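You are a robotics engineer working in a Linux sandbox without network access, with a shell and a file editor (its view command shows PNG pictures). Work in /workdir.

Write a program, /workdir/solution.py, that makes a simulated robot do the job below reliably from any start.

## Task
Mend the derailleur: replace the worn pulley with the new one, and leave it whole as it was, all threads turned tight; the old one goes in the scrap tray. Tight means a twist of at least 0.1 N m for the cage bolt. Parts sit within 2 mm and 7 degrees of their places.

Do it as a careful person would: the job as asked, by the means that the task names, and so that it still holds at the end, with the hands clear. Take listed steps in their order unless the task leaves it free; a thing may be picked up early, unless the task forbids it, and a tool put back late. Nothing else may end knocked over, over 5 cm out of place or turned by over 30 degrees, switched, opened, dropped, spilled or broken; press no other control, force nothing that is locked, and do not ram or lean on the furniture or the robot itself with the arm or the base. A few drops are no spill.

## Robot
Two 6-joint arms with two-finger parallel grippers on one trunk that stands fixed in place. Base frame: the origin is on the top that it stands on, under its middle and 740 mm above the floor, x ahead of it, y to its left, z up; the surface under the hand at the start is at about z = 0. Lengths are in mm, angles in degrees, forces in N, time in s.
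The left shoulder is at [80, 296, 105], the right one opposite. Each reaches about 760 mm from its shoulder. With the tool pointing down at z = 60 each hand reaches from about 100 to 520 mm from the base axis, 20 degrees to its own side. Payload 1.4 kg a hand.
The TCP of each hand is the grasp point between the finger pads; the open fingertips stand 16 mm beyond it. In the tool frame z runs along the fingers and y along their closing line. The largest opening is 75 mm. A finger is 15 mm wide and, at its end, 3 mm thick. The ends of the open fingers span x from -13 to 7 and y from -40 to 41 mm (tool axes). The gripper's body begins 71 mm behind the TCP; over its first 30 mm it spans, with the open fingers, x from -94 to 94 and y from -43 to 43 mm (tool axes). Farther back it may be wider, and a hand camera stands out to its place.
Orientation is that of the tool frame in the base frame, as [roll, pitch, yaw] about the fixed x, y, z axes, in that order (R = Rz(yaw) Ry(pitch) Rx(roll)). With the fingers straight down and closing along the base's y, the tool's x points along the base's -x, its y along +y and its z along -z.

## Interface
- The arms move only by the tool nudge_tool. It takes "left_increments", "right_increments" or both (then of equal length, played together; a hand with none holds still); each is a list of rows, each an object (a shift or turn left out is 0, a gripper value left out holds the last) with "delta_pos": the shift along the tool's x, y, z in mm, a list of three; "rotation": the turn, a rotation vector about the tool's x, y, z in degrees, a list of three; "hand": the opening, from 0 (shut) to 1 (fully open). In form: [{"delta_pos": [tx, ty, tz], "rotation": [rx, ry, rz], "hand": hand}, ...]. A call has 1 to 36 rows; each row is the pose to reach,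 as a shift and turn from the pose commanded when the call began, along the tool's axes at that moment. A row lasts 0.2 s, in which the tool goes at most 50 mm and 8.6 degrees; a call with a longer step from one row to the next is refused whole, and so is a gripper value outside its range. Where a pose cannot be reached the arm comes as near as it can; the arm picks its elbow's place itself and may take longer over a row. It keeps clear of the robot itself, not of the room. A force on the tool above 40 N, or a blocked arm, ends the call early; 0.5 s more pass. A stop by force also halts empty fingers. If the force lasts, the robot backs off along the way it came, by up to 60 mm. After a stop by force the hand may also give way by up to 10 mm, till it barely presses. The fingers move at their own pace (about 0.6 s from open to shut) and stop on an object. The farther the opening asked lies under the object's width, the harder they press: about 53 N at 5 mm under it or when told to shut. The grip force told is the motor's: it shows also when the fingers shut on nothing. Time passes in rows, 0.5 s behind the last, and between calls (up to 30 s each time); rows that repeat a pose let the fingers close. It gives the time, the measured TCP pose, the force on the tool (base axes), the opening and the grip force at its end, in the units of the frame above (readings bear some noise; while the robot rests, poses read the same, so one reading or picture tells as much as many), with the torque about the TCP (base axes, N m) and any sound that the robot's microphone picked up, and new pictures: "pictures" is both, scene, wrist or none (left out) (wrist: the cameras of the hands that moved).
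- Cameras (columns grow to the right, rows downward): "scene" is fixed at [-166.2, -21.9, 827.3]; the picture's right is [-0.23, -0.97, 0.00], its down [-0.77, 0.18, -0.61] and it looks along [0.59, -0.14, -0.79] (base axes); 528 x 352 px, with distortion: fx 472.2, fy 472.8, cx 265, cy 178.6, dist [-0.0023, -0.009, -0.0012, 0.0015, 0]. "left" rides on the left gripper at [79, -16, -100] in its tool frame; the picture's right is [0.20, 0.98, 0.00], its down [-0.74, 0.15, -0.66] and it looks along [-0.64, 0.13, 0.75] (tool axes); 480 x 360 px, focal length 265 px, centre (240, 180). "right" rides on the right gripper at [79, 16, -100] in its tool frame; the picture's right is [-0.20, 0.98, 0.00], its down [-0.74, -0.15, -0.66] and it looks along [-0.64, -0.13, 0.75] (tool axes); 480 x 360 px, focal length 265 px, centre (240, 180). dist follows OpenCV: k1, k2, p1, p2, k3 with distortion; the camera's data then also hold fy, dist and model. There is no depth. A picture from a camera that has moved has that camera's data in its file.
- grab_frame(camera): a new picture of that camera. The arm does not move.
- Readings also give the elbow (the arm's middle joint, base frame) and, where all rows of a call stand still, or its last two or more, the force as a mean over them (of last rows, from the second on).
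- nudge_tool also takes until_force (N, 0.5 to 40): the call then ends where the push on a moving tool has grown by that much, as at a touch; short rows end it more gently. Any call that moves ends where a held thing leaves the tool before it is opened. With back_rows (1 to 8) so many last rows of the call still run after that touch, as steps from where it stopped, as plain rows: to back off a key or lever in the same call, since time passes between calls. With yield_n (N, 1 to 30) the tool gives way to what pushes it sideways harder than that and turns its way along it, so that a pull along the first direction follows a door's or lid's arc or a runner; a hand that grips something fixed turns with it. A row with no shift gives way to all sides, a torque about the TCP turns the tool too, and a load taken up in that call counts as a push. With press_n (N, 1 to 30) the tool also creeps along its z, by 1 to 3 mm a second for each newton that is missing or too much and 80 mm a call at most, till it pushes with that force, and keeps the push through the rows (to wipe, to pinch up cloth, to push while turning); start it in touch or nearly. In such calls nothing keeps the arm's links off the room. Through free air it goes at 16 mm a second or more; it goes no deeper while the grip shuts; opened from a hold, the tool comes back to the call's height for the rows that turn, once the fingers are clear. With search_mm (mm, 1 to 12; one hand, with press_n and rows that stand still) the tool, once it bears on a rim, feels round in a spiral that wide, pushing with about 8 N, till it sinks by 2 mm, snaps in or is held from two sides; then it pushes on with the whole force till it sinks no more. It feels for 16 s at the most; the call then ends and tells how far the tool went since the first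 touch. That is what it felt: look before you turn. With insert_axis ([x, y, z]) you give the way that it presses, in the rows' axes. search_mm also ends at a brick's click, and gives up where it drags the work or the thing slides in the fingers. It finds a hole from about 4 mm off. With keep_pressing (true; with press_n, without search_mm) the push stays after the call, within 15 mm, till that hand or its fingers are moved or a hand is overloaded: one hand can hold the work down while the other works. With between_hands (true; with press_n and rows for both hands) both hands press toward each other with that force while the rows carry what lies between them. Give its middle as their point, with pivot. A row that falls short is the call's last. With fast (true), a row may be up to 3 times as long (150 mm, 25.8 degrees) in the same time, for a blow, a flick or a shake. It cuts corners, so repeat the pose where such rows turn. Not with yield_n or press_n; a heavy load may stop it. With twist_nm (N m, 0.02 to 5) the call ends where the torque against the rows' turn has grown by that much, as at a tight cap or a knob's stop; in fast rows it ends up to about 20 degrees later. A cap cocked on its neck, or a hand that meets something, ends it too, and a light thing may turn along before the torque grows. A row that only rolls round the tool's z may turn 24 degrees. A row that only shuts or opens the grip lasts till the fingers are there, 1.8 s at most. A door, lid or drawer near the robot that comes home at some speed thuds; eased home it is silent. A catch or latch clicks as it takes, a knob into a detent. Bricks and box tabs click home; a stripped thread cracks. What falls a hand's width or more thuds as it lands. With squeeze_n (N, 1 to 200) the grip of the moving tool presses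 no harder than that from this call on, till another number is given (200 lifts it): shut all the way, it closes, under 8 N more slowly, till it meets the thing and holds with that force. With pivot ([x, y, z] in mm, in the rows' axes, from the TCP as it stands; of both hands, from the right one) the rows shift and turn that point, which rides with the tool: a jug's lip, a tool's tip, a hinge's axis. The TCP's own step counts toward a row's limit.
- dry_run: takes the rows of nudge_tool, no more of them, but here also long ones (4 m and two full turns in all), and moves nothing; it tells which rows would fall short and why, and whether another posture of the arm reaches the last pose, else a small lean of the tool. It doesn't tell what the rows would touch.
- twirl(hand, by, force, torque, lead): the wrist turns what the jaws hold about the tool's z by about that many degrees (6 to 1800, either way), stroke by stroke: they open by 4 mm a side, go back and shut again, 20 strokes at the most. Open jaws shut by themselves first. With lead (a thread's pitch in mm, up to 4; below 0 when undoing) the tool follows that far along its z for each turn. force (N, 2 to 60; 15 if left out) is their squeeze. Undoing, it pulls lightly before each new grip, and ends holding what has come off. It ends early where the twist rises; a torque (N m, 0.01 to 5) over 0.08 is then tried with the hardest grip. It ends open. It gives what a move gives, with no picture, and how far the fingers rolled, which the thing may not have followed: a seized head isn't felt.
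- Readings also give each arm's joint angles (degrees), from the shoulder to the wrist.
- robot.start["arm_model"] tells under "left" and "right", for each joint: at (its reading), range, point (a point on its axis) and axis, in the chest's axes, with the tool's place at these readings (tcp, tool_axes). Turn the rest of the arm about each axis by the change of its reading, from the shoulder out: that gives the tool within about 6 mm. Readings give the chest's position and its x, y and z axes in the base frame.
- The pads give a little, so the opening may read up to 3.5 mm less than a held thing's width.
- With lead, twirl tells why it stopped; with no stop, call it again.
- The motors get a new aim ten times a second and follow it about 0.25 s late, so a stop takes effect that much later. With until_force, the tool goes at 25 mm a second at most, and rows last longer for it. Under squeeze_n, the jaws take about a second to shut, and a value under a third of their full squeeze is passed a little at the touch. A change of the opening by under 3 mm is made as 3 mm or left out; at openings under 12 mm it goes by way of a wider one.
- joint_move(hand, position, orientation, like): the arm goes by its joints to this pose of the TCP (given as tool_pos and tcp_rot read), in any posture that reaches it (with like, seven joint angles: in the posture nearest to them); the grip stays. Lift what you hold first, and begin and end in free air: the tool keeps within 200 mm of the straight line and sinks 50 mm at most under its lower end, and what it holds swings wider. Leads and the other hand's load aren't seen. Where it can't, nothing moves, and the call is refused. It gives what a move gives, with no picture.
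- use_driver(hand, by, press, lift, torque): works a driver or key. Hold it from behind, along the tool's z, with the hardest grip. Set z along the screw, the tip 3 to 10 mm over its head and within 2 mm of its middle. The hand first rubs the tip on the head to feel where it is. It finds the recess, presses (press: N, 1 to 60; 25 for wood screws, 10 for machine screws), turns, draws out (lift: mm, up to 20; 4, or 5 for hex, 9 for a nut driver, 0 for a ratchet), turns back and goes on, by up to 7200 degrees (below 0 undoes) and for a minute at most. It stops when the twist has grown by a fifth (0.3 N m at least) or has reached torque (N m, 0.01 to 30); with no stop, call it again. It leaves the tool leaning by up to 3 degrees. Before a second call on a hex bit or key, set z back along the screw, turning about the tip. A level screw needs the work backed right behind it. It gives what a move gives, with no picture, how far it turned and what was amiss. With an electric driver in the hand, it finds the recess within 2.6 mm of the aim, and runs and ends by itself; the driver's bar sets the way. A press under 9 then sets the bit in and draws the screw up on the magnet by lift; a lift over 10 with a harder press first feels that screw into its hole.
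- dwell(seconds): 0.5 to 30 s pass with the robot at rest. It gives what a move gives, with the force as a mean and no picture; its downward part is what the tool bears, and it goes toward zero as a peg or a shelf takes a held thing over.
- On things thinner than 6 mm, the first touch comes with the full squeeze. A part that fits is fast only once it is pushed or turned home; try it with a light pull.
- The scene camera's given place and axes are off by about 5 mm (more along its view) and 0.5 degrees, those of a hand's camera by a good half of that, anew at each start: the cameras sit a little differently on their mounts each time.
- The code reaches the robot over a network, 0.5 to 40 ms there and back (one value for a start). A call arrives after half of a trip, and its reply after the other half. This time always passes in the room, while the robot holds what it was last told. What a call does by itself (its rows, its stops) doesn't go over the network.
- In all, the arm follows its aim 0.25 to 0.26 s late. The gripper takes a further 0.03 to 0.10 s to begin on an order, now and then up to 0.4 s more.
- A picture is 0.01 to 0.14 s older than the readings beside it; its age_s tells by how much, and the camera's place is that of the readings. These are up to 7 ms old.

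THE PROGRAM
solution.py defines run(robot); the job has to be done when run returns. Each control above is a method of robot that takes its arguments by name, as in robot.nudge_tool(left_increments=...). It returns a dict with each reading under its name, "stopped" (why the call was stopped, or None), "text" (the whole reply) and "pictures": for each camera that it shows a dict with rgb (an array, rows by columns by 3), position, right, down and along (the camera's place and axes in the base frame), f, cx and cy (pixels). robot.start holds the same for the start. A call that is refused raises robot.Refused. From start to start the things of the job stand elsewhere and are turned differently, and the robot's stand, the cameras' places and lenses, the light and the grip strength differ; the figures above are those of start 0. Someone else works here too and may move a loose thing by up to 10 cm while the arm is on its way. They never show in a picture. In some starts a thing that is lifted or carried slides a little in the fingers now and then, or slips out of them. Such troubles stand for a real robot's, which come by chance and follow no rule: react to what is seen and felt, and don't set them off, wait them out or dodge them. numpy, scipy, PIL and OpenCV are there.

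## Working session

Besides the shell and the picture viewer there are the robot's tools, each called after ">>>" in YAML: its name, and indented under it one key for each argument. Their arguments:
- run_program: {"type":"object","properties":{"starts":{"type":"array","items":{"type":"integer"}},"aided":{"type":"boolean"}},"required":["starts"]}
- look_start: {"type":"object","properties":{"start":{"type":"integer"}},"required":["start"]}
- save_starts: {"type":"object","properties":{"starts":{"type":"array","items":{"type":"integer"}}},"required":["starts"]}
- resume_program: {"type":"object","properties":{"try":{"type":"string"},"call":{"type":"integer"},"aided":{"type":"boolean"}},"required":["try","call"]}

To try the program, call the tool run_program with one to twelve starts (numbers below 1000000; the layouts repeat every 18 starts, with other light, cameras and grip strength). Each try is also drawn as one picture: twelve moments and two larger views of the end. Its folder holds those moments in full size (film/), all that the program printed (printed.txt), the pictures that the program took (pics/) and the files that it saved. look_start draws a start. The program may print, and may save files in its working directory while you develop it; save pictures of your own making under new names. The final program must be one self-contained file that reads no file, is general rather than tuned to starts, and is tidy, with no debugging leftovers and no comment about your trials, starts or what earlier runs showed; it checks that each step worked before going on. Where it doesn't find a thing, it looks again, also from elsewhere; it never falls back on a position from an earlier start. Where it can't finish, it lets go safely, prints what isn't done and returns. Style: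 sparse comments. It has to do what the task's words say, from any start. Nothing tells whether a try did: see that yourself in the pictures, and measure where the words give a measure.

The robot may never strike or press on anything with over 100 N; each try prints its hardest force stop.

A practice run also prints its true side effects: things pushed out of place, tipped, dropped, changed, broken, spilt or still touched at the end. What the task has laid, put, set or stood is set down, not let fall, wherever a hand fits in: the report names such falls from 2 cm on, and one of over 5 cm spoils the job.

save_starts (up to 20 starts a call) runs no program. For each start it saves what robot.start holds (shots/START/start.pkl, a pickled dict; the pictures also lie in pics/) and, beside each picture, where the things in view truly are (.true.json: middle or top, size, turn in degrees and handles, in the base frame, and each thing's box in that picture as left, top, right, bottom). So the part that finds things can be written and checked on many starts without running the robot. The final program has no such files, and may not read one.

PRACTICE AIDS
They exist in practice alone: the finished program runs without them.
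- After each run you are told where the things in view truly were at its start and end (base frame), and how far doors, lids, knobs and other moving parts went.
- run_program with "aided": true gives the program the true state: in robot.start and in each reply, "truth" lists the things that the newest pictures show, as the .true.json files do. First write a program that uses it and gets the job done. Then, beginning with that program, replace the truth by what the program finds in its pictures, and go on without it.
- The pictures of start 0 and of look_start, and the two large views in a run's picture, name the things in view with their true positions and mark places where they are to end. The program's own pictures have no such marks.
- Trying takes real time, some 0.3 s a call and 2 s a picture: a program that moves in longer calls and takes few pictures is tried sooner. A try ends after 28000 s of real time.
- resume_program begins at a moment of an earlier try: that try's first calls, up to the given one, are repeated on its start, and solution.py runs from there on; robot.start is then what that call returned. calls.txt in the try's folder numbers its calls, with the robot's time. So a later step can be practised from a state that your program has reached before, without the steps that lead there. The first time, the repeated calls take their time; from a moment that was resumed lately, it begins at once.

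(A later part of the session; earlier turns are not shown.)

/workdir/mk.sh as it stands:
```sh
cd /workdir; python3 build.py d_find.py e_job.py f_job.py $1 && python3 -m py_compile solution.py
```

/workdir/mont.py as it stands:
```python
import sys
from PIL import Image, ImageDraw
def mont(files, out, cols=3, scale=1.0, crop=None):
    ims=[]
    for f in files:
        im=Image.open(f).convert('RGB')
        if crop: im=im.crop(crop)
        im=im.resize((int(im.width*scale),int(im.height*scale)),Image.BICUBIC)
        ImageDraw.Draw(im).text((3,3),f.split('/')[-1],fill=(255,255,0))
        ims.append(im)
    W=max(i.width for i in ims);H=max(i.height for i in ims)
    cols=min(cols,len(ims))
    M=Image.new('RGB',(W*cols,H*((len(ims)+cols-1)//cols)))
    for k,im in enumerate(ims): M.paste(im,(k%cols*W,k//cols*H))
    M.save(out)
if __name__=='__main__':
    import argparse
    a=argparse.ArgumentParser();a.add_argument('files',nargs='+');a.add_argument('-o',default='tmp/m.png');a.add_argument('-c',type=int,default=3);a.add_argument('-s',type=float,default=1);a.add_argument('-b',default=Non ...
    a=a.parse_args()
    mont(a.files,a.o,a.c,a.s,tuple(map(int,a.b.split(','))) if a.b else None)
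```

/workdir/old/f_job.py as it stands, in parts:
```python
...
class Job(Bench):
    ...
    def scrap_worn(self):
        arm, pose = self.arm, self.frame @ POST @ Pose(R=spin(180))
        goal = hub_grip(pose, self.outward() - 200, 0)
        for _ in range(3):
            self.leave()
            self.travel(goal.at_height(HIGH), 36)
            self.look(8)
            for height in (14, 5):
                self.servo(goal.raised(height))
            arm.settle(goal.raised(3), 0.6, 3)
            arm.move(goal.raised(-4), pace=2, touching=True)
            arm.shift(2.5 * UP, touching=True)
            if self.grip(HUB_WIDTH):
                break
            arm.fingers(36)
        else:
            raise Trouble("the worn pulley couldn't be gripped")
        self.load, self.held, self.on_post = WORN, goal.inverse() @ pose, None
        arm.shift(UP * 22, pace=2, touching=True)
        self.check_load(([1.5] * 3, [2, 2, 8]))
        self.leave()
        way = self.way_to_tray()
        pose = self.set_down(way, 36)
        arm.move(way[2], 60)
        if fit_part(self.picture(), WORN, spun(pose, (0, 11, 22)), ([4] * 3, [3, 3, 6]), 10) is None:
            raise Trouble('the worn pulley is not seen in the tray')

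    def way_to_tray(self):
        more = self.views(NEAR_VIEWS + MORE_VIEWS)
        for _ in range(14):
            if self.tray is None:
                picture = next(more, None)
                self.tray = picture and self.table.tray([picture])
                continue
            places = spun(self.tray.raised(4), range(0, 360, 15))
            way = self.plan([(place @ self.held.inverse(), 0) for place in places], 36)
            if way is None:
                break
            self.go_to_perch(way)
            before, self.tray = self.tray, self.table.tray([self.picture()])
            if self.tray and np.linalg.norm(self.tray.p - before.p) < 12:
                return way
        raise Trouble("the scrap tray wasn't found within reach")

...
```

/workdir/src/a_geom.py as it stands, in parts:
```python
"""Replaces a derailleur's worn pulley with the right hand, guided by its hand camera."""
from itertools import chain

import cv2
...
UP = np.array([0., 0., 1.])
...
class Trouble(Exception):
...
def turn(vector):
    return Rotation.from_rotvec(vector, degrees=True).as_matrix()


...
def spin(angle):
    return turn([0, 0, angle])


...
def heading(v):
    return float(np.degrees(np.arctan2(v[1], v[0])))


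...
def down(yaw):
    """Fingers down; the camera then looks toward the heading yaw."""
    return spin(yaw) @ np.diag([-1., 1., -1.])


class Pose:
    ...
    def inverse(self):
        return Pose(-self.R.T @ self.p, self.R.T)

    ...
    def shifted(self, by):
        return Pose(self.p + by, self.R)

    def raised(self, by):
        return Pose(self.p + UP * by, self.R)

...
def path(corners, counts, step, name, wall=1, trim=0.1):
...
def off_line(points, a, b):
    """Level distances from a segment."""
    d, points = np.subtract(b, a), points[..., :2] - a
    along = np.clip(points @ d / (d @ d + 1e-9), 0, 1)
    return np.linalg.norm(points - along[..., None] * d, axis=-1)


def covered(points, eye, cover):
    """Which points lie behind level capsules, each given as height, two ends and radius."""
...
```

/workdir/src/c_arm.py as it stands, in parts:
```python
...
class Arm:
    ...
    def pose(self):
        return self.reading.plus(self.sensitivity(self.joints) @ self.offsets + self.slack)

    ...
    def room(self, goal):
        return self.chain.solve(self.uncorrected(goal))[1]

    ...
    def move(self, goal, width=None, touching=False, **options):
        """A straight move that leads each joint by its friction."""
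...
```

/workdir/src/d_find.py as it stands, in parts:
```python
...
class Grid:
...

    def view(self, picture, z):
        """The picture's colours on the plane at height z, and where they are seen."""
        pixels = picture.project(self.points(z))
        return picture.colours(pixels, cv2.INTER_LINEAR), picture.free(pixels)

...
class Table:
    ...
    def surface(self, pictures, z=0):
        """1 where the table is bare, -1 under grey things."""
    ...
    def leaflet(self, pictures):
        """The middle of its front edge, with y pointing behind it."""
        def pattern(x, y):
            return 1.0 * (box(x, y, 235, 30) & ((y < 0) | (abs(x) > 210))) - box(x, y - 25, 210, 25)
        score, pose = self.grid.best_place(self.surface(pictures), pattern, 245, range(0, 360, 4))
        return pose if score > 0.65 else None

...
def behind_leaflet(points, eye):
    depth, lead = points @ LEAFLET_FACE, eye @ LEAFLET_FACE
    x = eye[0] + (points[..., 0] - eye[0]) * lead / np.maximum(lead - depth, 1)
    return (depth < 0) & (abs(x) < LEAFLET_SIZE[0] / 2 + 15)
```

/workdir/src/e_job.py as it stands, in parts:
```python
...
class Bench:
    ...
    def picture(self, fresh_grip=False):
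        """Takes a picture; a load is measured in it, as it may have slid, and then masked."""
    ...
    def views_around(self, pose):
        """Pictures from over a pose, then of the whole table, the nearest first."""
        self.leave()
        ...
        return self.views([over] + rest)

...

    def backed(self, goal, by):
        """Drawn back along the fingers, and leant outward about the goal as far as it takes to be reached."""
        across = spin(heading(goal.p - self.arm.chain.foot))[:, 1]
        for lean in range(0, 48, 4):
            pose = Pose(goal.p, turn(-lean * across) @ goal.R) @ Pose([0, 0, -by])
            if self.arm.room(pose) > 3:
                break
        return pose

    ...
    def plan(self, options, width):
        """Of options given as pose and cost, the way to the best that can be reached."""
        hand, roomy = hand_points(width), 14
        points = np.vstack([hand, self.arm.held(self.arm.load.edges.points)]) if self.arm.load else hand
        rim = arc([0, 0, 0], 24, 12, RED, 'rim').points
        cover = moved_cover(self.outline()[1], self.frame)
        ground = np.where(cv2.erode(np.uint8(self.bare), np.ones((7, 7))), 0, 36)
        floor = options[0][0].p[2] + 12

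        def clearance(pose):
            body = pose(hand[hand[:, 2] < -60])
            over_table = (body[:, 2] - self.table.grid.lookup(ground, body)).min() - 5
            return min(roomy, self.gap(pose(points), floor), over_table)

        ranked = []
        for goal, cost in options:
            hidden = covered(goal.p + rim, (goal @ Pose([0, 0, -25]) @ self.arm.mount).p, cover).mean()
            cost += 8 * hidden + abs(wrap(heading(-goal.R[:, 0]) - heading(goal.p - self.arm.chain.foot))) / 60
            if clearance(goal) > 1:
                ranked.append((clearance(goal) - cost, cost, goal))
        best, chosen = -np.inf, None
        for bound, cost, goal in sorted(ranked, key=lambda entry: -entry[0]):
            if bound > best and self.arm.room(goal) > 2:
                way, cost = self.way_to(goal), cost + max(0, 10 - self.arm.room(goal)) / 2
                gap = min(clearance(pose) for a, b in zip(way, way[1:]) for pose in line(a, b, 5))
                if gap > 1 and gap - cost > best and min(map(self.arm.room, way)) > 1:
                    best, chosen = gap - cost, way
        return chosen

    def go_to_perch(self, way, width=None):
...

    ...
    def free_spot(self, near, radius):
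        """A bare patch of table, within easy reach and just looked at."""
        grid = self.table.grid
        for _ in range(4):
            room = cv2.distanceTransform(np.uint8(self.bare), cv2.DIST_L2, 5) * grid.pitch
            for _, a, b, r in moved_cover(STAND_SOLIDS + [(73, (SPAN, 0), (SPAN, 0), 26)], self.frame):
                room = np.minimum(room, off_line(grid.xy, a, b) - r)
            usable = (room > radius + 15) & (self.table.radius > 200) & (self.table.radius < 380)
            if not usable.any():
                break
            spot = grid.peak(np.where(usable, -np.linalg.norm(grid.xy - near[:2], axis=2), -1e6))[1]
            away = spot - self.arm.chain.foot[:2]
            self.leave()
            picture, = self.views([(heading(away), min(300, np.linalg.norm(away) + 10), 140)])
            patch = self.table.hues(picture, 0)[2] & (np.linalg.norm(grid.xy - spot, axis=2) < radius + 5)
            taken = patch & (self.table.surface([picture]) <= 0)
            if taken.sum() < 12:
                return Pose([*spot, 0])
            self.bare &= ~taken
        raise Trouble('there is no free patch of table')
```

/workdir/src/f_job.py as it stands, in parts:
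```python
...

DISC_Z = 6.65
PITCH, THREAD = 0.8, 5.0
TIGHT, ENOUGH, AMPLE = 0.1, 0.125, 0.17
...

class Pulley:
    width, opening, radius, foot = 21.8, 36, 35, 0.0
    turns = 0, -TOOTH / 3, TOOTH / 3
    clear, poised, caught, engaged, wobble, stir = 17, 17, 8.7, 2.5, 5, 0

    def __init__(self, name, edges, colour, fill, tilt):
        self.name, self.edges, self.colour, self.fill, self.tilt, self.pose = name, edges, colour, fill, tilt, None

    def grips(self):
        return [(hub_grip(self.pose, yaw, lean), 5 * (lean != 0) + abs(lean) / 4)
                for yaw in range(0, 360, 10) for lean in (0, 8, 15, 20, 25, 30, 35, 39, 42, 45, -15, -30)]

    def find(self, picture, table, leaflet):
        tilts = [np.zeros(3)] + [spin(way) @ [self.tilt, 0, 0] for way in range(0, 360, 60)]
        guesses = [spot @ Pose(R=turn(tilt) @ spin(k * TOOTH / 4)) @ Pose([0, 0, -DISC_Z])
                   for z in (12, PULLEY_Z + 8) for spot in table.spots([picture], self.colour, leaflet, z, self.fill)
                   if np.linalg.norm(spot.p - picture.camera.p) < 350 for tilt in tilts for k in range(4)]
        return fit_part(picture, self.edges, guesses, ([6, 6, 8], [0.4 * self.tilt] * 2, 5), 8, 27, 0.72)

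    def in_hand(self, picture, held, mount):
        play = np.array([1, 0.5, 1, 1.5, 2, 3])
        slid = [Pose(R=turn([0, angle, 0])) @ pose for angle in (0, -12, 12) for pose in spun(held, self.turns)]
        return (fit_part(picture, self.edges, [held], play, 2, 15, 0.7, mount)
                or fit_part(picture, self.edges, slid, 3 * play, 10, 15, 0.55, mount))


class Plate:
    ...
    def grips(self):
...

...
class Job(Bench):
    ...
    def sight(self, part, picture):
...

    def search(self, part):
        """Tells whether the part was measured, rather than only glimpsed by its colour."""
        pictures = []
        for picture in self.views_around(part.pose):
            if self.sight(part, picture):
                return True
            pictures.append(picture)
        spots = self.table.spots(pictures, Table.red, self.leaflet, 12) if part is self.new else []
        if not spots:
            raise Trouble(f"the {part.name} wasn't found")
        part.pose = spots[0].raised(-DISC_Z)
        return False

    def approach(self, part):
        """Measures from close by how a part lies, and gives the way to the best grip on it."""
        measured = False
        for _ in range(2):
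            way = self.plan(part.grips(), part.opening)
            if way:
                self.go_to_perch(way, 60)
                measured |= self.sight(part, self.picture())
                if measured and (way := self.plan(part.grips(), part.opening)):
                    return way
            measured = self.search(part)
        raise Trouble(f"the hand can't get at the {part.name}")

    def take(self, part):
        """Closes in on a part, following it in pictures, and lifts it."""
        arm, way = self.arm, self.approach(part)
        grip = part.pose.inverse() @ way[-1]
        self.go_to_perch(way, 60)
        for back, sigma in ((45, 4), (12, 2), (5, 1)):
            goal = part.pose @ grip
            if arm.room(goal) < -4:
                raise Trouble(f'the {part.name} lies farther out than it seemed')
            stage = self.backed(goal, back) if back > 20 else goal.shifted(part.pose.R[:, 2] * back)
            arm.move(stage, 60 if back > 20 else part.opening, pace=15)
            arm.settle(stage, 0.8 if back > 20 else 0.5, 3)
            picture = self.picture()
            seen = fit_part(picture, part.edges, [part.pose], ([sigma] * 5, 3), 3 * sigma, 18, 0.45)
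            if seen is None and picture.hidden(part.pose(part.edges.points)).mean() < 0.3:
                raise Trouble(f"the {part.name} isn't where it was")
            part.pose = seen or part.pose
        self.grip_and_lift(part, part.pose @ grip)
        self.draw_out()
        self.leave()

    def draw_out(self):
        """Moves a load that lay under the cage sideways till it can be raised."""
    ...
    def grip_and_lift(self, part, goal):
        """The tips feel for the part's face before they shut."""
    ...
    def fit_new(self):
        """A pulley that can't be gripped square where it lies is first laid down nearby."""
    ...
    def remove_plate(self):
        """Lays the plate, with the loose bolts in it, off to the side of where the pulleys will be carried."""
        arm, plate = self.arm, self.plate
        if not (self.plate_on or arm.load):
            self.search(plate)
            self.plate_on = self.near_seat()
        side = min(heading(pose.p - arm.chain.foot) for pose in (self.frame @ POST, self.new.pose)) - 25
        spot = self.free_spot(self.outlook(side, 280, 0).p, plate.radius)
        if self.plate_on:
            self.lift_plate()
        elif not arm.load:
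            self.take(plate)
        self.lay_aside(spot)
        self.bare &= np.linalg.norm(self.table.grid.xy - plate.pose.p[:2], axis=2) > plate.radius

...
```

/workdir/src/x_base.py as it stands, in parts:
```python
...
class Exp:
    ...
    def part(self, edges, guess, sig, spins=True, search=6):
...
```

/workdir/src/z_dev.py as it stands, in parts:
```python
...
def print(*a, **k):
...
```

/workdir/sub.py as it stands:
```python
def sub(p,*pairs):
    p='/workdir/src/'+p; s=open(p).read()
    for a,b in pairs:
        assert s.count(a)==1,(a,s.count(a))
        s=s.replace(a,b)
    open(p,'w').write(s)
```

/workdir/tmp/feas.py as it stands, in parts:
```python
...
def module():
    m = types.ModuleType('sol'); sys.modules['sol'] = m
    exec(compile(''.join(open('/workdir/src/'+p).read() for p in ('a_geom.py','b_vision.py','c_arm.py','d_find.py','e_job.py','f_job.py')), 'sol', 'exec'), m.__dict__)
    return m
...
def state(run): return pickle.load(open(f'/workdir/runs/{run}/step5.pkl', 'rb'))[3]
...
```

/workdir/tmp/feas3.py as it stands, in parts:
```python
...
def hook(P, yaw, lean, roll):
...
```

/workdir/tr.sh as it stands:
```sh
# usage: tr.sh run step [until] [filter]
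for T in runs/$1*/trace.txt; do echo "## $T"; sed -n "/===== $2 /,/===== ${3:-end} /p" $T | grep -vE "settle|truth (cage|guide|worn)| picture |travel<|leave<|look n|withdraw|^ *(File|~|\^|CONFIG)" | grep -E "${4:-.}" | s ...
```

View /workdir/tmp/m.png

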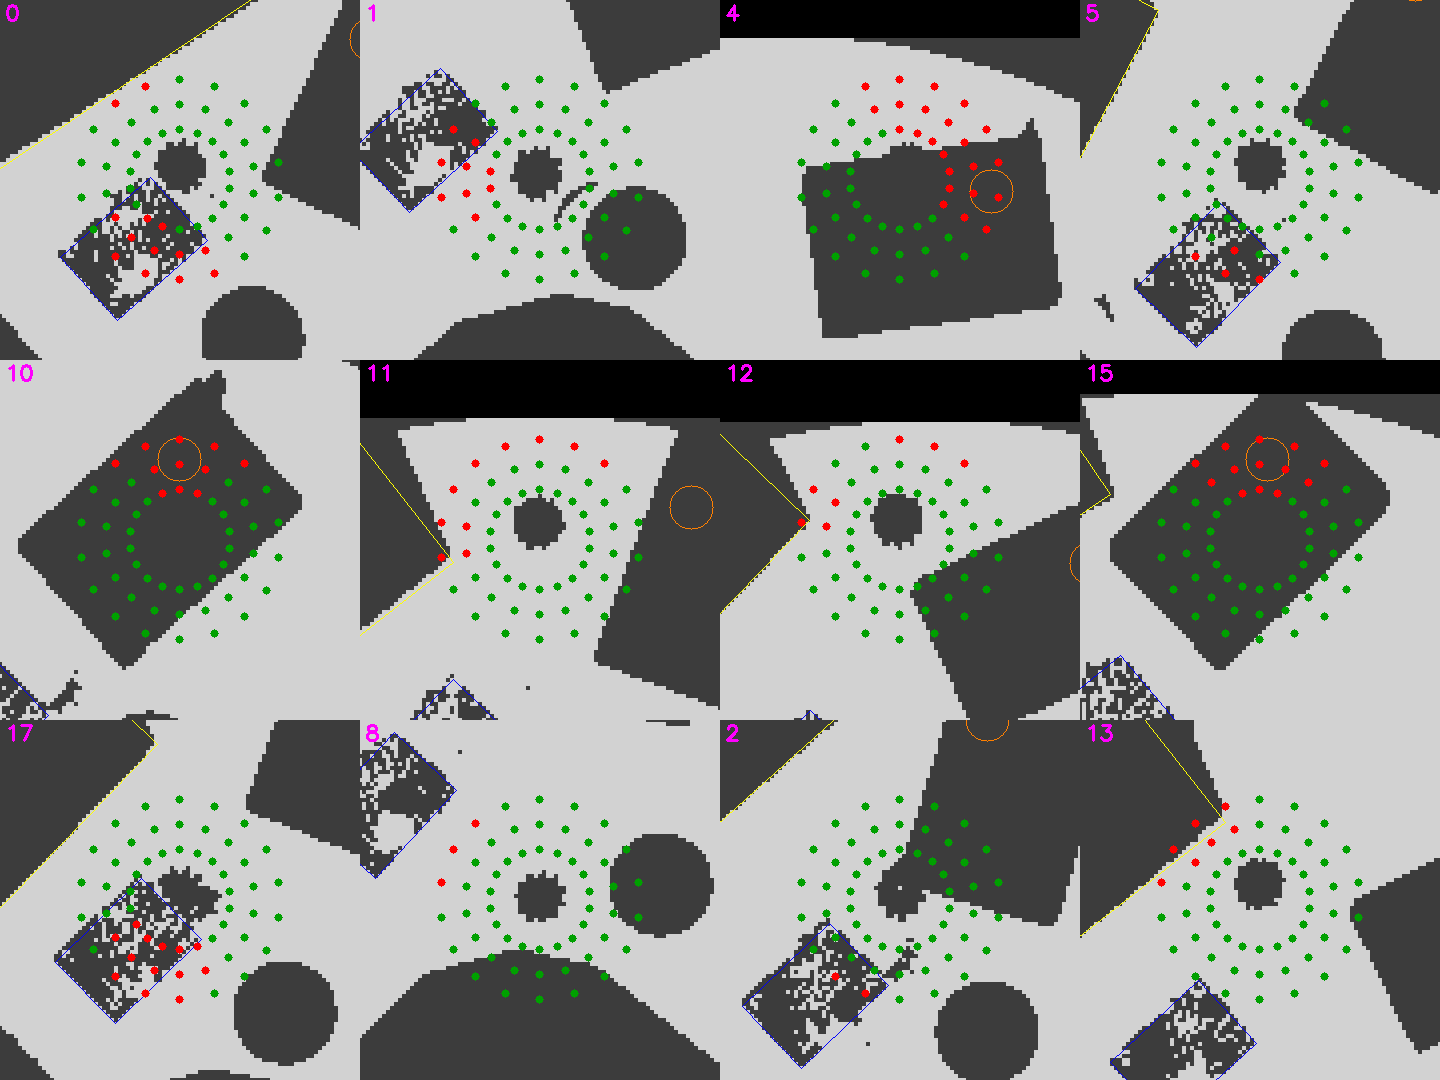

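```bash
cd /workdir && python3 - <<'E'
from sub import sub
sub('d_find.py',
('''    def view(self, picture, z):
        """The picture's colours''', '''    def around(self, place, radius):
        return np.linalg.norm(self.xy - place[:2], axis=2) < radius

    def view(self, picture, z):
        """The picture's colours'''))
sub('e_job.py',
("(np.linalg.norm(grid.xy - spot, axis=2) < radius + 5)", "grid.around(spot, radius + 5)"),
("        floor = options[0][0].p[2] + 12\n", "        floor = options and options[0][0].p[2] + 12\n"))
sub('f_job.py',
("DISC_Z = 6.65\n", "DISC_Z, HUB_Z = 6.65, 10.65\n"),
('''class Pulley:
''', '''def bore_hook(pulley, yaw, lean, roll):
    """The shut fingers with their lowest corner at the mouth of the bore."""
    R = spin(yaw) @ turn([0, -lean, 0]) @ down(0) @ spin(roll)
    corner = min((R @ [x, y, 0] for x in (-6.2, 6.2) for y in (-2.6, 2.6)), key=lambda point: point[2])
    return pulley @ Pose(HUB_Z * UP - corner, R)


class Pulley:
'''),
('''    def find(self, picture, table, leaflet):
        tilts =''', '''    def hooks(self):
        return [(bore_hook(self.pose, yaw, lean, roll), lean / 8)
                for yaw in range(0, 360, 10) for lean in (30, 40, 48, 55) for roll in (-70, 70)]

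    def find(self, picture, table, leaflet):
        tilts ='''),
('''    def find(self, picture, table, leaflet):
        guesses = [self.pose]''', '''    def hooks(self):
        return []

    def find(self, picture, table, leaflet):
        guesses = [self.pose]'''),
('''        for picture in self.views_around(part.pose):
            if self.sight''', '''        for picture in self.views_around(part.pose):
            self.bare |= self.table.grid.around(part.pose.p, 45) & (self.table.surface([picture]) > 0)
            if self.sight'''),
('''        for _ in range(2):
            way = self.plan(part.grips(), part.opening)
            if way:
                self.go_to_perch(way, 60)
                measured |= self.sight(part, self.picture())
                if measured and (way := self.plan(part.grips(), part.opening)):
                    return way
            measured = self.search(part)
        raise Trouble(f"the hand can't get at the {part.name}")

    def take(self, part):
        """Closes in on a part, following it in pictures, and lifts it."""
        arm, way = self.arm, self.approach(part)
        grip = part.pose.inverse() @ way[-1]
        self.go_to_perch(way, 60)
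''', '''        for _ in range(3):
            way = self.plan(part.grips(), part.opening) or self.plan(part.hooks(), part.opening)
            if way:
                self.go_to_perch(way, 60)
                measured |= self.sight(part, self.picture())
                if measured and (way := self.plan(part.grips(), part.opening)):
                    return way
            measured = False if measured and self.rake(part) else self.search(part)
        raise Trouble(f"the hand can't get at the {part.name}")

    def drag_for(self, part, hook):
        """A shift over bare table that the hooked hand can follow, and after which the part can be gripped."""
        grid, start = self.table.grid, part.pose.p
        inward = heading(self.arm.chain.foot - start)
        for off, reach in product(sorted(range(-135, 150, 15), key=abs), (90, 60)):
            shift = spin(inward + off) @ [reach, 0, 0]
            lane = (off_line(grid.xy, start[:2], (start + shift)[:2]) < 32) & ~grid.around(start, 36)
            if ((lane & ~self.bare).sum() < 6
                    and all(self.plan([(hook.shifted(share * shift), 0)], 0) for share in (0.33, 0.67, 1))
                    and self.plan([(grip.shifted(shift), cost) for grip, cost in part.grips()], part.opening)):
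                return shift

    def rake(self, part):
        """Drags a part that no grip can get at, and tells whether there was a way to."""
        arm, way = self.arm, self.plan(part.hooks(), part.opening)
        shift = way and self.drag_for(part, way[-1])
        if shift is None:
            return False
        pressed = self.close_in(part, way, part.opening, 0).raised(-6)
        arm.move(pressed, pace=2, touching=True)
        arm.move(pressed.shifted(shift), pace=3, touching=True)
        part.pose = part.pose.shifted(shift)
        arm.move(arm.pose.raised(25), pace=5, touching=True)
        return True

    def close_in(self, part, way, first_width, last_width):
        """Follows a part in pictures till the hand is just over it, and gives the way's end as it then is."""
        arm, grip = self.arm, part.pose.inverse() @ way[-1]
        self.go_to_perch(way, first_width)
'''),
("arm.move(stage, 60 if back > 20 else part.opening, pace=15)", "arm.move(stage, first_width if back > 20 else last_width, pace=15)"),
('''        self.grip_and_lift(part, part.pose @ grip)
        self.draw_out()
''', '''        return part.pose @ grip

    def take(self, part):
        self.grip_and_lift(part, self.close_in(part, self.approach(part), 60, part.opening))
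        self.draw_out()
'''),
("self.bare &= np.linalg.norm(self.table.grid.xy - plate.pose.p[:2], axis=2) > plate.radius", "self.bare &= ~self.table.grid.around(plate.pose.p, plate.radius)"))
sub('a_geom.py', ("from itertools import chain\n", "from itertools import chain, product\n"))
E
cat > tmp/feas5.py <<'E'
import sys; sys.path.insert(0, '/workdir/tmp')
from feas import *
job = state('080_start950771'); job.on_post = None
true = Pose([377,-238,0], spin(-45)); fix = job.frame @ true.inverse(); c = np.array([647,-302,0.])
job.bare |= job.table.grid.around(job.new.pose.p, 45)
for a in (64, 80, 100, 40, 20, 0, -20, -40):
    job.new.pose = Pose(fix(c + spin(a) @ [100,0,0])); t = time.time()
    g = job.plan(job.new.grips(), 36); way = job.plan(job.new.hooks(), 36)
    s = way and job.drag_for(job.new, way[-1])
    print(a, job.new.pose.p, bool(g), way and (round(way[-1].tilt), round(heading(way[-1].R[:,2])), round(heading(-way[-1].R[:,0])), round(job.arm.room(way[-1]))), s, round(time.time()-t,1))
E
python3 tmp/feas5.py
```

```text
64 [ 687.8 -207.1    0. ] False (55, 40, -38, 15) [-70.5 -55.9   0. ] 2.3
80 [ 661.2 -198.8    0. ] False None None 0.4
100 [ 626.4 -199.3    0. ] False None None 0.3
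40 [ 720.9 -232.2    0. ] False (55, 30, -48, 7) [-84.1 -32.1   0. ] 6.1
20 [ 738.6 -262.1    0. ] False (55, 20, -58, 8) [-89.9  -5.    0. ] 5.5
0 [ 745.1 -296.2    0. ] False (55, 10, -68, 14) [-90.   -0.5   0. ] 6.6
-20 [ 739.6 -330.5    0. ] False (48, -10, -86, 13) [-89.9   4.    0. ] 7.3
-40 [ 722.6 -360.8    0. ] False None None 4.3
```

```bash
cd /workdir && cat > config.py <<'E'
states = ['080_start950771/step5.pkl']
last = 5
def go(job, g):
    if not hasattr(job, 'resumed'):
        job.resumed = True
        job.arm.reply = job.arm.robot.start; job.arm.aim = job.arm.reading
    job.fit_new()
instead = {5: go}
E
sh mk.sh z_dev.py; sed -n 386,398p runs/078_start950771/calls.txt
```

```text
386 475.4 s nudge_tool
387 475.4 s grab_frame
388 476.9 s nudge_tool
389 476.9 s grab_frame
390 479.1 s nudge_tool
391 479.1 s grab_frame
392 481.0 s nudge_tool
393 481.0 s grab_frame
394 482.8 s nudge_tool
395 482.8 s grab_frame
396 484.5 s nudge_tool
397 484.5 s grab_frame
398 486.6 s nudge_tool
```

>>> resume_program:
  try: "078_start950771"
  call: 396
  aided: true

```text
start 950771: the program ran to its end; ended at 730 s after 192 calls; force stops 0; side effects: none; picture: runs/081_start950771/film.png
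truly, at the start (base frame, mm): guide pulley middle [377.0, -238.0, 67.0], turned -45.0 degrees; new pulley middle [647.0, -302.0, 5.0], turned -53.0 degrees; cage plate middle [402.0, -263.0, 80.0], turned -45.0 degrees; cage bolt middle [376.0, -238.0, 75.0], turned -45.0 degrees; cage bolt middle [427.0, -288.0, 75.0], turned -45.0 degrees; worn pulley middle [427.0, -289.0, 67.0], turned -45.0 degrees; scrap tray top [260.0, -65.0, 4.0], turned -45.0 degrees; derailleur parts board middle [592.0, -471.0, 26.0], turned -21.0 degrees; scrap tray middle [260.0, -65.0, 13.0], turned -45.0 degrees; derailleur leaflet middle [564.0, 9.0, 133.0], turned -51.0 degrees
truly, at the end (base frame, mm): guide pulley middle [377.0, -238.0, 67.0], turned -46.0 degrees; new pulley middle [690.0, -213.0, 5.0], turned -49.0 degrees; cage plate middle [311.0, -420.0, 7.0], turned -30.0 degrees; cage bolt middle [280.0, -402.0, 7.0], turned -118.0 degrees; cage bolt middle [343.0, -438.0, 7.0], turned -86.0 degrees; worn pulley middle [265.0, -67.0, 9.0], turned 24.0 degrees; scrap tray top [260.0, -65.0, 4.0], turned -45.0 degrees; scrap tray middle [260.0, -65.0, 13.0], turned -45.0 degrees; derailleur leaflet middle [564.0, 9.0, 133.0], turned -51.0 degrees; derailleur parts board middle [592.0, -471.0, 26.0], turned -21.0 degrees
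Setback: the new pulley isn't where it was.
Setback: the new pulley isn't where it was.
Setback: the new pulley isn't where it was.
Setback: the new pulley isn't where it was.
Setback: the new pulley isn't where it was.
Setback: the new pulley isn't where it was.
Setback: the new pulley isn't where it was.
FAILED in fitting the new pulley call 549 Trouble('gave up')
```

```bash
cd /workdir && sh tr.sh 081_start950771 5 | grep -v " spots" | cut -c1-200 | sed -n '1,75p'; ls runs/081_start950771/pics/*.png | sed -n '18,30p'
```

```text
## runs/081_start950771/trace.txt
===== 5 fitting the new pulley after call 361 0
 plan [233.6 139.6 15.1] axis [-21. -20.4] yaw 44.2
 truth new pulley [203.6 239. 5. ] -49.0 0
 fit_part n 47 0.94 new [207.9 242.8 -2.2] axis [0.5 -0.2] yaw 45.5
 plan None
 plan None
 fit_part n 21 0.43 new None
 fit_part new None
 fit_part new None
 fit_part new None
 fit_part new None
 fit_part new None
 fit_part new None
 fit_part new None
 fit_part new None
 fit_part new None
 fit_part new None
 fit_part new None
 fit_part new None
 fit_part new None
 fit_part new None
 fit_part new None
 plan None
 plan [210.3 229.3 18.9] axis [-16.2 -35.4] yaw -10.2
 fit_part n 44 0.86 new [206.9 240. -0.1] axis [0.1 -0.2] yaw 44.9
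 plan None
 plan [212.9 241.1 13.5] axis [-15.8 -35.6] yaw -9.5
 plan [210.3 221.5 13.5] axis [-15.8 -35.6] yaw -9.5
 plan [207.6 201.3 13.5] axis [-15.8 -35.6] yaw -9.5
 plan [204.9 181.6 13.5] axis [-15.8 -35.6] yaw -9.5
 plan [200.5 183.8 10.1] axis [-14.1 -31.3] yaw 64.9
402 538s move<close_in<rake<approach<take 5 [199.4 217. 45.1 35.7 -18.1 -9.2] F [3.7, -0.4, 1.4] w 35.8 g 0.0 
 fit_part n 31 0.65 new [206.1 239.7 0.8] axis [-0.2 -0.4] yaw 44.9
405 540s move<close_in<rake<approach<take 3 [214.1 241.4 28. 35.9 -18.9 -9.9] F [-5.6, 0.5, -0.6] w 0.0 g 0.0 
 fit_part n 11 0.24 new None
PRINT Setback: the new pulley isn't where it was.
409 542s fingers<get_clear 3 [211. 241.2 30.1 36.2 -18.4 -9.3] F [-0.9, 1.0, 0.3] w 21.0 g 0.0 
 plan None
 plan [212. 240.7 14.4] axis [-15.9 -36. ] yaw -9.6
 fit_part n 43 0.86 new [206.9 239.9 0.1] axis [-0.1 -0.2] yaw 45.0
 plan None
 plan [212.9 241. 13.7] axis [-15.8 -35.6] yaw -9.5
 plan [210.2 221.3 13.7] axis [-15.8 -35.6] yaw -9.5
 plan [207.5 201.1 13.7] axis [-15.8 -35.6] yaw -9.5
 plan [204.9 181.5 13.7] axis [-15.8 -35.6] yaw -9.5
 plan [200.5 183.7 10.3] axis [-14. -31.3] yaw 65.0
417 558s move<close_in<rake<approach<take 5 [200.5 211.1 46.4 35.2 -18. -9.4] F [-4.6, 0.5, -1.0] w 36.1 g 0.1 
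 fit_part n 33 0.66 new [204.8 241.2 0.1] axis [-0.4 -0.4] yaw 45.1
422 562s move<close_in<rake<approach<take 3 [210.6 242.2 20.3 35.4 -18.2 -9.4] F [-5.2, -0.1, 0.5] w 0.0 g 0.0 
 fit_part n 9 0.2 new None
PRINT Setback: the new pulley isn't where it was.
427 566s fingers<get_clear 3 [210.1 240.3 26.1 35.6 -18.3 -9.4] F [0.7, 0.0, -0.3] w 21.0 g 0.0 
 plan None
 plan [210.7 242.2 13.7] axis [-16. -36.1] yaw -9.4
 fit_part n 42 0.84 new [207.3 241.4 -1.3] axis [-0.2 -0.1] yaw 45.1
 plan None
 plan [213.2 242.5 12.3] axis [-15.7 -35.7] yaw -9.3
 plan [210.7 222.9 12.3] axis [-15.7 -35.7] yaw -9.3
 plan [208. 202.7 12.3] axis [-15.7 -35.7] yaw -9.3
 plan [205.4 183. 12.3] axis [-15.7 -35.7] yaw -9.3
 plan [201.5 184.9 8.9] axis [-19.1 -28.1] yaw 55.1
435 582s move<close_in<rake<approach<take 5 [201.5 213.4 42.1 35.2 -18. -9.4] F [-1.4, -0.3, 0.0] w 36.1 g 0.1 
 fit_part n 32 0.67 new [205.4 240.6 -0.2] axis [-0.3 -0.4] yaw 45.2
440 586s move<close_in<rake<approach<take 3 [209.9 239.8 19.5 35.9 -18.2 -9.3] F [-6.4, -0.1, -0.6] w 0.3 g 0.1 
 fit_part n 9 0.2 new None
PRINT Setback: the new pulley isn't where it was.
445 589s fingers<get_clear 3 [211.7 242.6 24.4 36.3 -18.7 -9.3] F [1.0, 0.0, 0.9] w 21.3 g 0.0 
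 plan None
 plan [211.3 241.6 13.4] axis [-15.9 -36.1] yaw -9.4
 fit_part n 42 0.84 new [208. 240.1 -0.5] axis [-0.1 -0.2] yaw 45.0
 plan None
 plan [213.9 241.2 13. ] axis [-15.8 -35.6] yaw -9.4
 plan [211.3 221.6 13. ] axis [-15.8 -35.6] yaw -9.4
 plan [208.6 201.3 13. ] axis [-15.8 -35.6] yaw -9.4
runs/081_start950771/pics/483_right.png
runs/081_start950771/pics/487_right.png
runs/081_start950771/pics/491_right.png
runs/081_start950771/pics/499_right.png
runs/081_start950771/pics/505_right.png
runs/081_start950771/pics/510_right.png
runs/081_start950771/pics/517_right.png
runs/081_start950771/pics/524_right.png
runs/081_start950771/pics/529_right.png
runs/081_start950771/pics/536_right.png
runs/081_start950771/pics/542_right.png
runs/081_start950771/pics/547_right.png
runs/081_start950771/pics/555_right.png
```

```bash
cd /workdir && python3 mont.py $(ls runs/081_start950771/pics/*_right.png | sed -n '17,22p') -c 3 -s 1 -b 0,0,480,360 -o tmp/m.png
```

```text
(no output)
```

View /workdir/tmp/m.png

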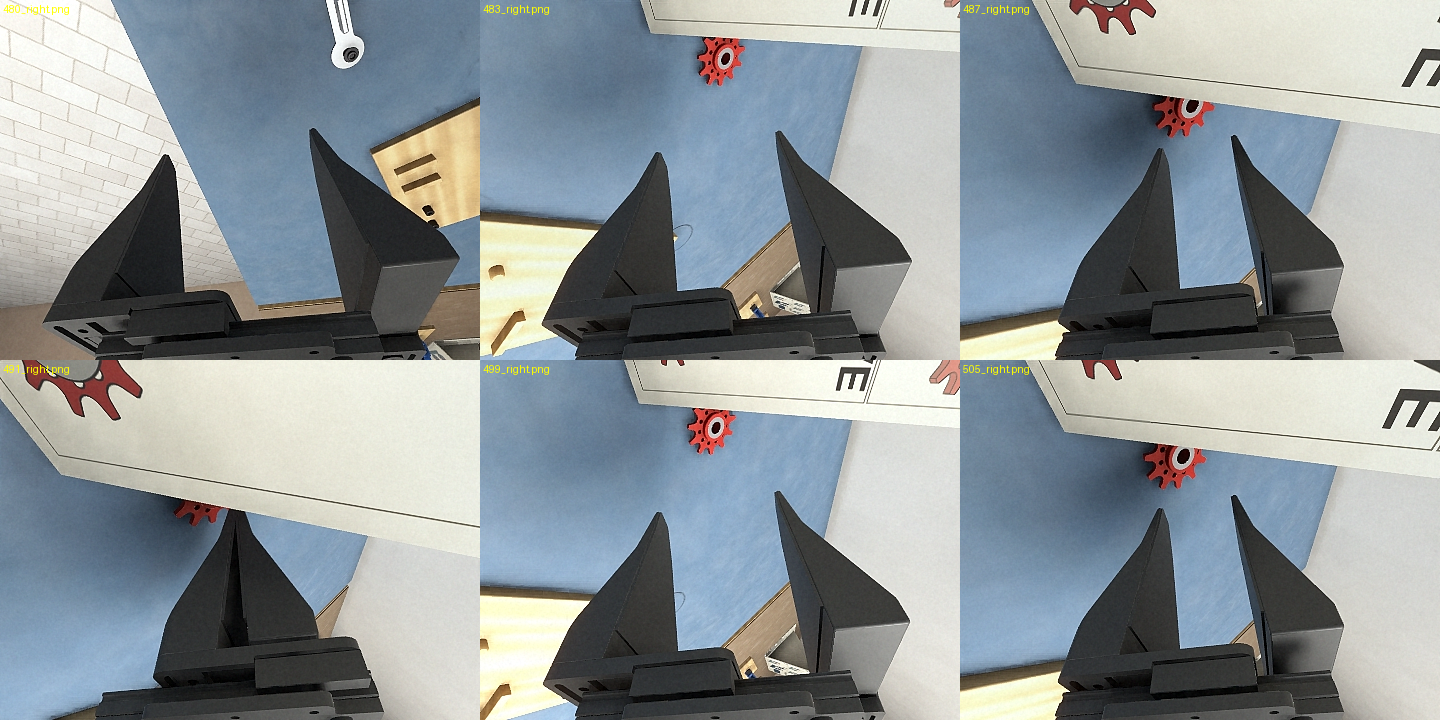

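```bash
cd /workdir && python3 - <<'E'
from sub import sub
sub('e_job.py',
('''    def backed(self, goal, by):''', '''    def concealed(self, points, eye, cover):
        """The share of points that lie behind the cover or the leaflet."""
        hidden = covered(points, eye, cover)
        if self.leaflet:
            hidden |= behind_leaflet(self.leaflet.inverse()(points), self.leaflet.inverse()(eye))
        return hidden.mean()

    def backed(self, goal, by):'''),
("hidden = covered(goal.p + rim, (goal @ Pose([0, 0, -25]) @ self.arm.mount).p, cover).mean()",
 "hidden = self.concealed(goal.p + rim, (goal @ Pose([0, 0, -25]) @ self.arm.mount).p, cover)"))
sub('f_job.py',
("if seen is None and picture.hidden(part.pose(part.edges.points)).mean() < 0.3:",
 "if seen is None and self.concealed(part.pose(part.edges.points), picture.camera.p, picture.cover) < 0.3:"))
E
sh mk.sh z_dev.py; grep -n "def behind_leaflet" -A5 src/d_find.py
```

```text
137:def behind_leaflet(points, eye):
138-    depth, lead = points @ LEAFLET_FACE, eye @ LEAFLET_FACE
139-    x = eye[0] + (points[..., 0] - eye[0]) * lead / np.maximum(lead - depth, 1)
140-    return (depth < 0) & (abs(x) < LEAFLET_SIZE[0] / 2 + 15)
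```

>>> resume_program:
  try: "078_start950771"
  call: 396
  aided: true

```text
start 950771: the program ran to its end; ended at 689 s after 181 calls; force stops 0; side effects: none; picture: runs/082_start950771/film.png
truly, at the start (base frame, mm): guide pulley middle [377.0, -238.0, 67.0], turned -45.0 degrees; new pulley middle [647.0, -302.0, 5.0], turned -53.0 degrees; cage plate middle [402.0, -263.0, 80.0], turned -45.0 degrees; cage bolt middle [376.0, -238.0, 75.0], turned -45.0 degrees; cage bolt middle [427.0, -288.0, 75.0], turned -45.0 degrees; worn pulley middle [427.0, -289.0, 67.0], turned -45.0 degrees; scrap tray top [260.0, -65.0, 4.0], turned -45.0 degrees; derailleur parts board middle [592.0, -471.0, 26.0], turned -21.0 degrees; scrap tray middle [260.0, -65.0, 13.0], turned -45.0 degrees; derailleur leaflet middle [564.0, 9.0, 133.0], turned -51.0 degrees
truly, at the end (base frame, mm): guide pulley middle [377.0, -238.0, 67.0], turned -46.0 degrees; new pulley middle [427.0, -289.0, 67.0], turned -79.0 degrees; cage plate middle [311.0, -420.0, 7.0], turned -30.0 degrees; cage bolt middle [280.0, -402.0, 7.0], turned -118.0 degrees; cage bolt middle [343.0, -438.0, 7.0], turned -86.0 degrees; worn pulley middle [265.0, -67.0, 9.0], turned 24.0 degrees; scrap tray top [260.0, -65.0, 4.0], turned -45.0 degrees; scrap tray middle [260.0, -65.0, 13.0], turned -45.0 degrees; derailleur leaflet middle [564.0, 9.0, 133.0], turned -51.0 degrees; derailleur parts board middle [592.0, -471.0, 26.0], turned -21.0 degrees
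Setback: the new pulley isn't where it was.
ran through
```

```bash
cd /workdir && sh tr.sh 082_start950771 5 | grep -v " spots\|fit_part new None" | cut -c1-200 | sed -n '1,62p'; python3 mont.py $(ls runs/082_start950771/pics/*_right.png | sed -n '18,29p') -c 4 -s 0.8 -b 0,0,480,300 -o tmp/m.png
```

```text
## runs/082_start950771/trace.txt
===== 5 fitting the new pulley after call 361 0
 plan [233.6 139.6 15.1] axis [-21. -20.4] yaw 44.2
 truth new pulley [203.6 239. 5. ] -49.0 0
 fit_part n 48 1.0 new [206.7 243.2 -1.5] axis [0.3 -0.3] yaw 45.3
 plan None
 plan None
 fit_part n 22 0.44 new None
 plan None
 plan [210.3 229.3 18.9] axis [-16.2 -35.4] yaw -10.2
 fit_part n 44 0.86 new [206.2 240.6 0.2] axis [-0.1 -0.1] yaw 45.0
 plan None
 plan [212.2 241.7 13.7] axis [-15.8 -35.6] yaw -9.5
 plan [209.6 222.1 13.7] axis [-15.8 -35.6] yaw -9.5
 plan [206.9 201.8 13.7] axis [-15.8 -35.6] yaw -9.5
 plan [204.3 182.2 13.7] axis [-15.8 -35.6] yaw -9.5
 plan [200. 184.7 10.7] axis [-15.4 -34.8] yaw 65.0
402 538s move<close_in<rake<approach<take 5 [198. 215.1 43.7 35.4 -18. -9.4] F [-4.6, 0.4, -0.9] w 35.8 g 0.1 
 fit_part n 31 0.65 new [204. 241.3 1.3] axis [-0.2 -0.3] yaw 45.2
406 540s move<close_in<rake<approach<take 3 [209.2 242.7 24.8 35.6 -18.5 -9.3] F [0.4, 1.3, -0.4] w 0.0 g 0.2 
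 fit_part n 9 0.2 new None
411 543s move<close_in<rake<approach<take 1 [207.1 241.9 15.3 35.8 -17.8 -8.9] F [2.7, 0.0, 0.8] w 0.0 g 0.0 
 fit_part n 9 0.18 new None
416 548s move<rake<approach<take<fit_new 12 [212.1 245.2 13.2 36.9 -19.1 -9.3] F [-5.5, -0.3, 0.8] w 0.0 g 0.1 
417 553s move<rake<approach<take<fit_new 21 [204.4 187.8 14. 37.4 -19.1 -9.2] F [2.3, 0.5, 0.9] w 0.0 g 0.1 
418 555s move<rake<approach<take<fit_new 7 [206.2 186. 34.7 36.8 -18.7 -8.9] F [-0.1, 0.4, -0.6] w 0.0 g 0.1 
 plan [196.5 185.7 11.9] axis [-3.2 -39.1] yaw 85.4
 truth new pulley [197.3 188.8 5. ] -43.0 0
 fit_part n 50 1.0 new [199.1 191.8 0.7] axis [-0.1 -0.3] yaw 51.0
 plan [199.8 196.1 11.7] axis [-6.4 -44.3] yaw 81.0
426 570s move<close_in<take<fit_new 5 [193.4 163.5 44.1 44.4 -7.1 81.1] F [-1.8, -0.1, 0.7] w 60.5 g 0.1 
 fit_part n 48 0.96 new [197.6 192.3 0.9] axis [-0.2 -0.7] yaw 51.2
429 572s move<close_in<take<fit_new 3 [200.7 196.5 23.8 45.5 -7.1 81.5] F [-4.2, 0.1, -0.2] w 36.4 g 0.1 
 fit_part n 40 0.8 new [197.6 192.2 1.5] axis [-0.3 -1. ] yaw 51.6
434 576s move<close_in<take<fit_new 1 [197.5 196.4 17.8 45.6 -6.9 81.7] F [0.6, -0.1, 1.0] w 36.4 g 0.1 
 fit_part n 15 0.36 new None
PRINT Setback: the new pulley isn't where it was.
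439 579s fingers<get_clear 3 [197.2 194.8 14.1 45.1 -6.9 81.6] F [0.9, 0.5, -0.2] w 36.4 g 0.1 
 plan [198.2 196.1 12.4] axis [-5.9 -42.4] yaw 81.8
 fit_part n 50 1.0 new [200. 191.3 0.4] axis [-0.4 -0.3] yaw 50.7
 plan [200.7 195.4 11.2] axis [-6.2 -41.3] yaw 80.7
447 592s move<close_in<take<fit_new 5 [195.7 165.6 42.5 41.3 -6.7 80.6] F [-1.9, -0.9, 0.0] w 60.5 g 0.0 
 fit_part n 49 0.98 new [198.4 191.8 1.5] axis [-0.3 -0.7] yaw 51.1
452 596s move<close_in<take<fit_new 3 [197. 195. 25.1 42.3 -6.7 81.3] F [-3.8, 0.0, 0.0] w 36.4 g 0.0 
 fit_part n 44 0.88 new [198. 191.7 1.8] axis [-0.5 -1.1] yaw 51.1
457 598s move<close_in<take<fit_new 1 [198.4 194.6 16.3 42.1 -6.6 81.1] F [1.2, 0.1, -0.5] w 36.4 g 0.1 
 fit_part n 26 0.59 new [197.3 192. 2.2] axis [-0.3 -1. ] yaw 51.6
465 605s move<grip_and_lift<take<fit_new 7 [198.5 198.5 13.7 43.1 -6.7 82.2] F [-0.8, 0.3, 1.1] w 36.4 g 0.1 
466 606s shift<grip_and_lift<take<fit_new 1 [198.9 197.7 13.7 42.9 -6.7 82. ] F [-1.4, 0.6, 0.1] w 36.4 g 0.0 
467 607s fingers<grip_and_lift<take<fit_new 3 [199.6 199.1 13.9 43.2 -6.5 82. ] F [-1.0, 0.9, 0.8] w 21.0 g 33.5 
468 610s shift<grip_and_lift<take<fit_new 12 [196.2 195.7 26.3 42.2 -5.9 81.3] F [4.5, 0.4, -0.8] w 20.7 g 32.7 
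 truth new pulley [193.7 185.3 17. ] -39.0 1
 fit_part n 7 0.2 new None
 fit_part n 23 0.55 new None
 truth new pulley [43.8 -83.4 142. ] -82.0 42
 fit_part n 9 0.22 new None
 fit_part n 21 0.54 new None
 free_spot n 113 0.97 [58.8 -75.2 -0. ] axis [0. 0.] yaw 44.2
 plan [63. -75.1 10.8] axis [-42. -0.8] yaw 1.2
477 625s move<set_down<lay_aside<fit_new 6 [31.6 -75.7 43.2 1.1 -41.7 1.4] F [0.6, 0.3, 0.2] w 20.7 g 32.8 
478 626s move<set_down<lay_aside<fit_new 5 [62.1 -74.8 20.2 0.8 -41.9 1.6] F [-0.1, 0.0, 0.8] w 20.7 g 32.5 
479 628s move<set_down<lay_aside<fit_new 8 [66. -71.4 11.7 1.5 -42.6 0.6] F [-0.3, 0.1, 2.7] w 20.7 g 32.9 
```

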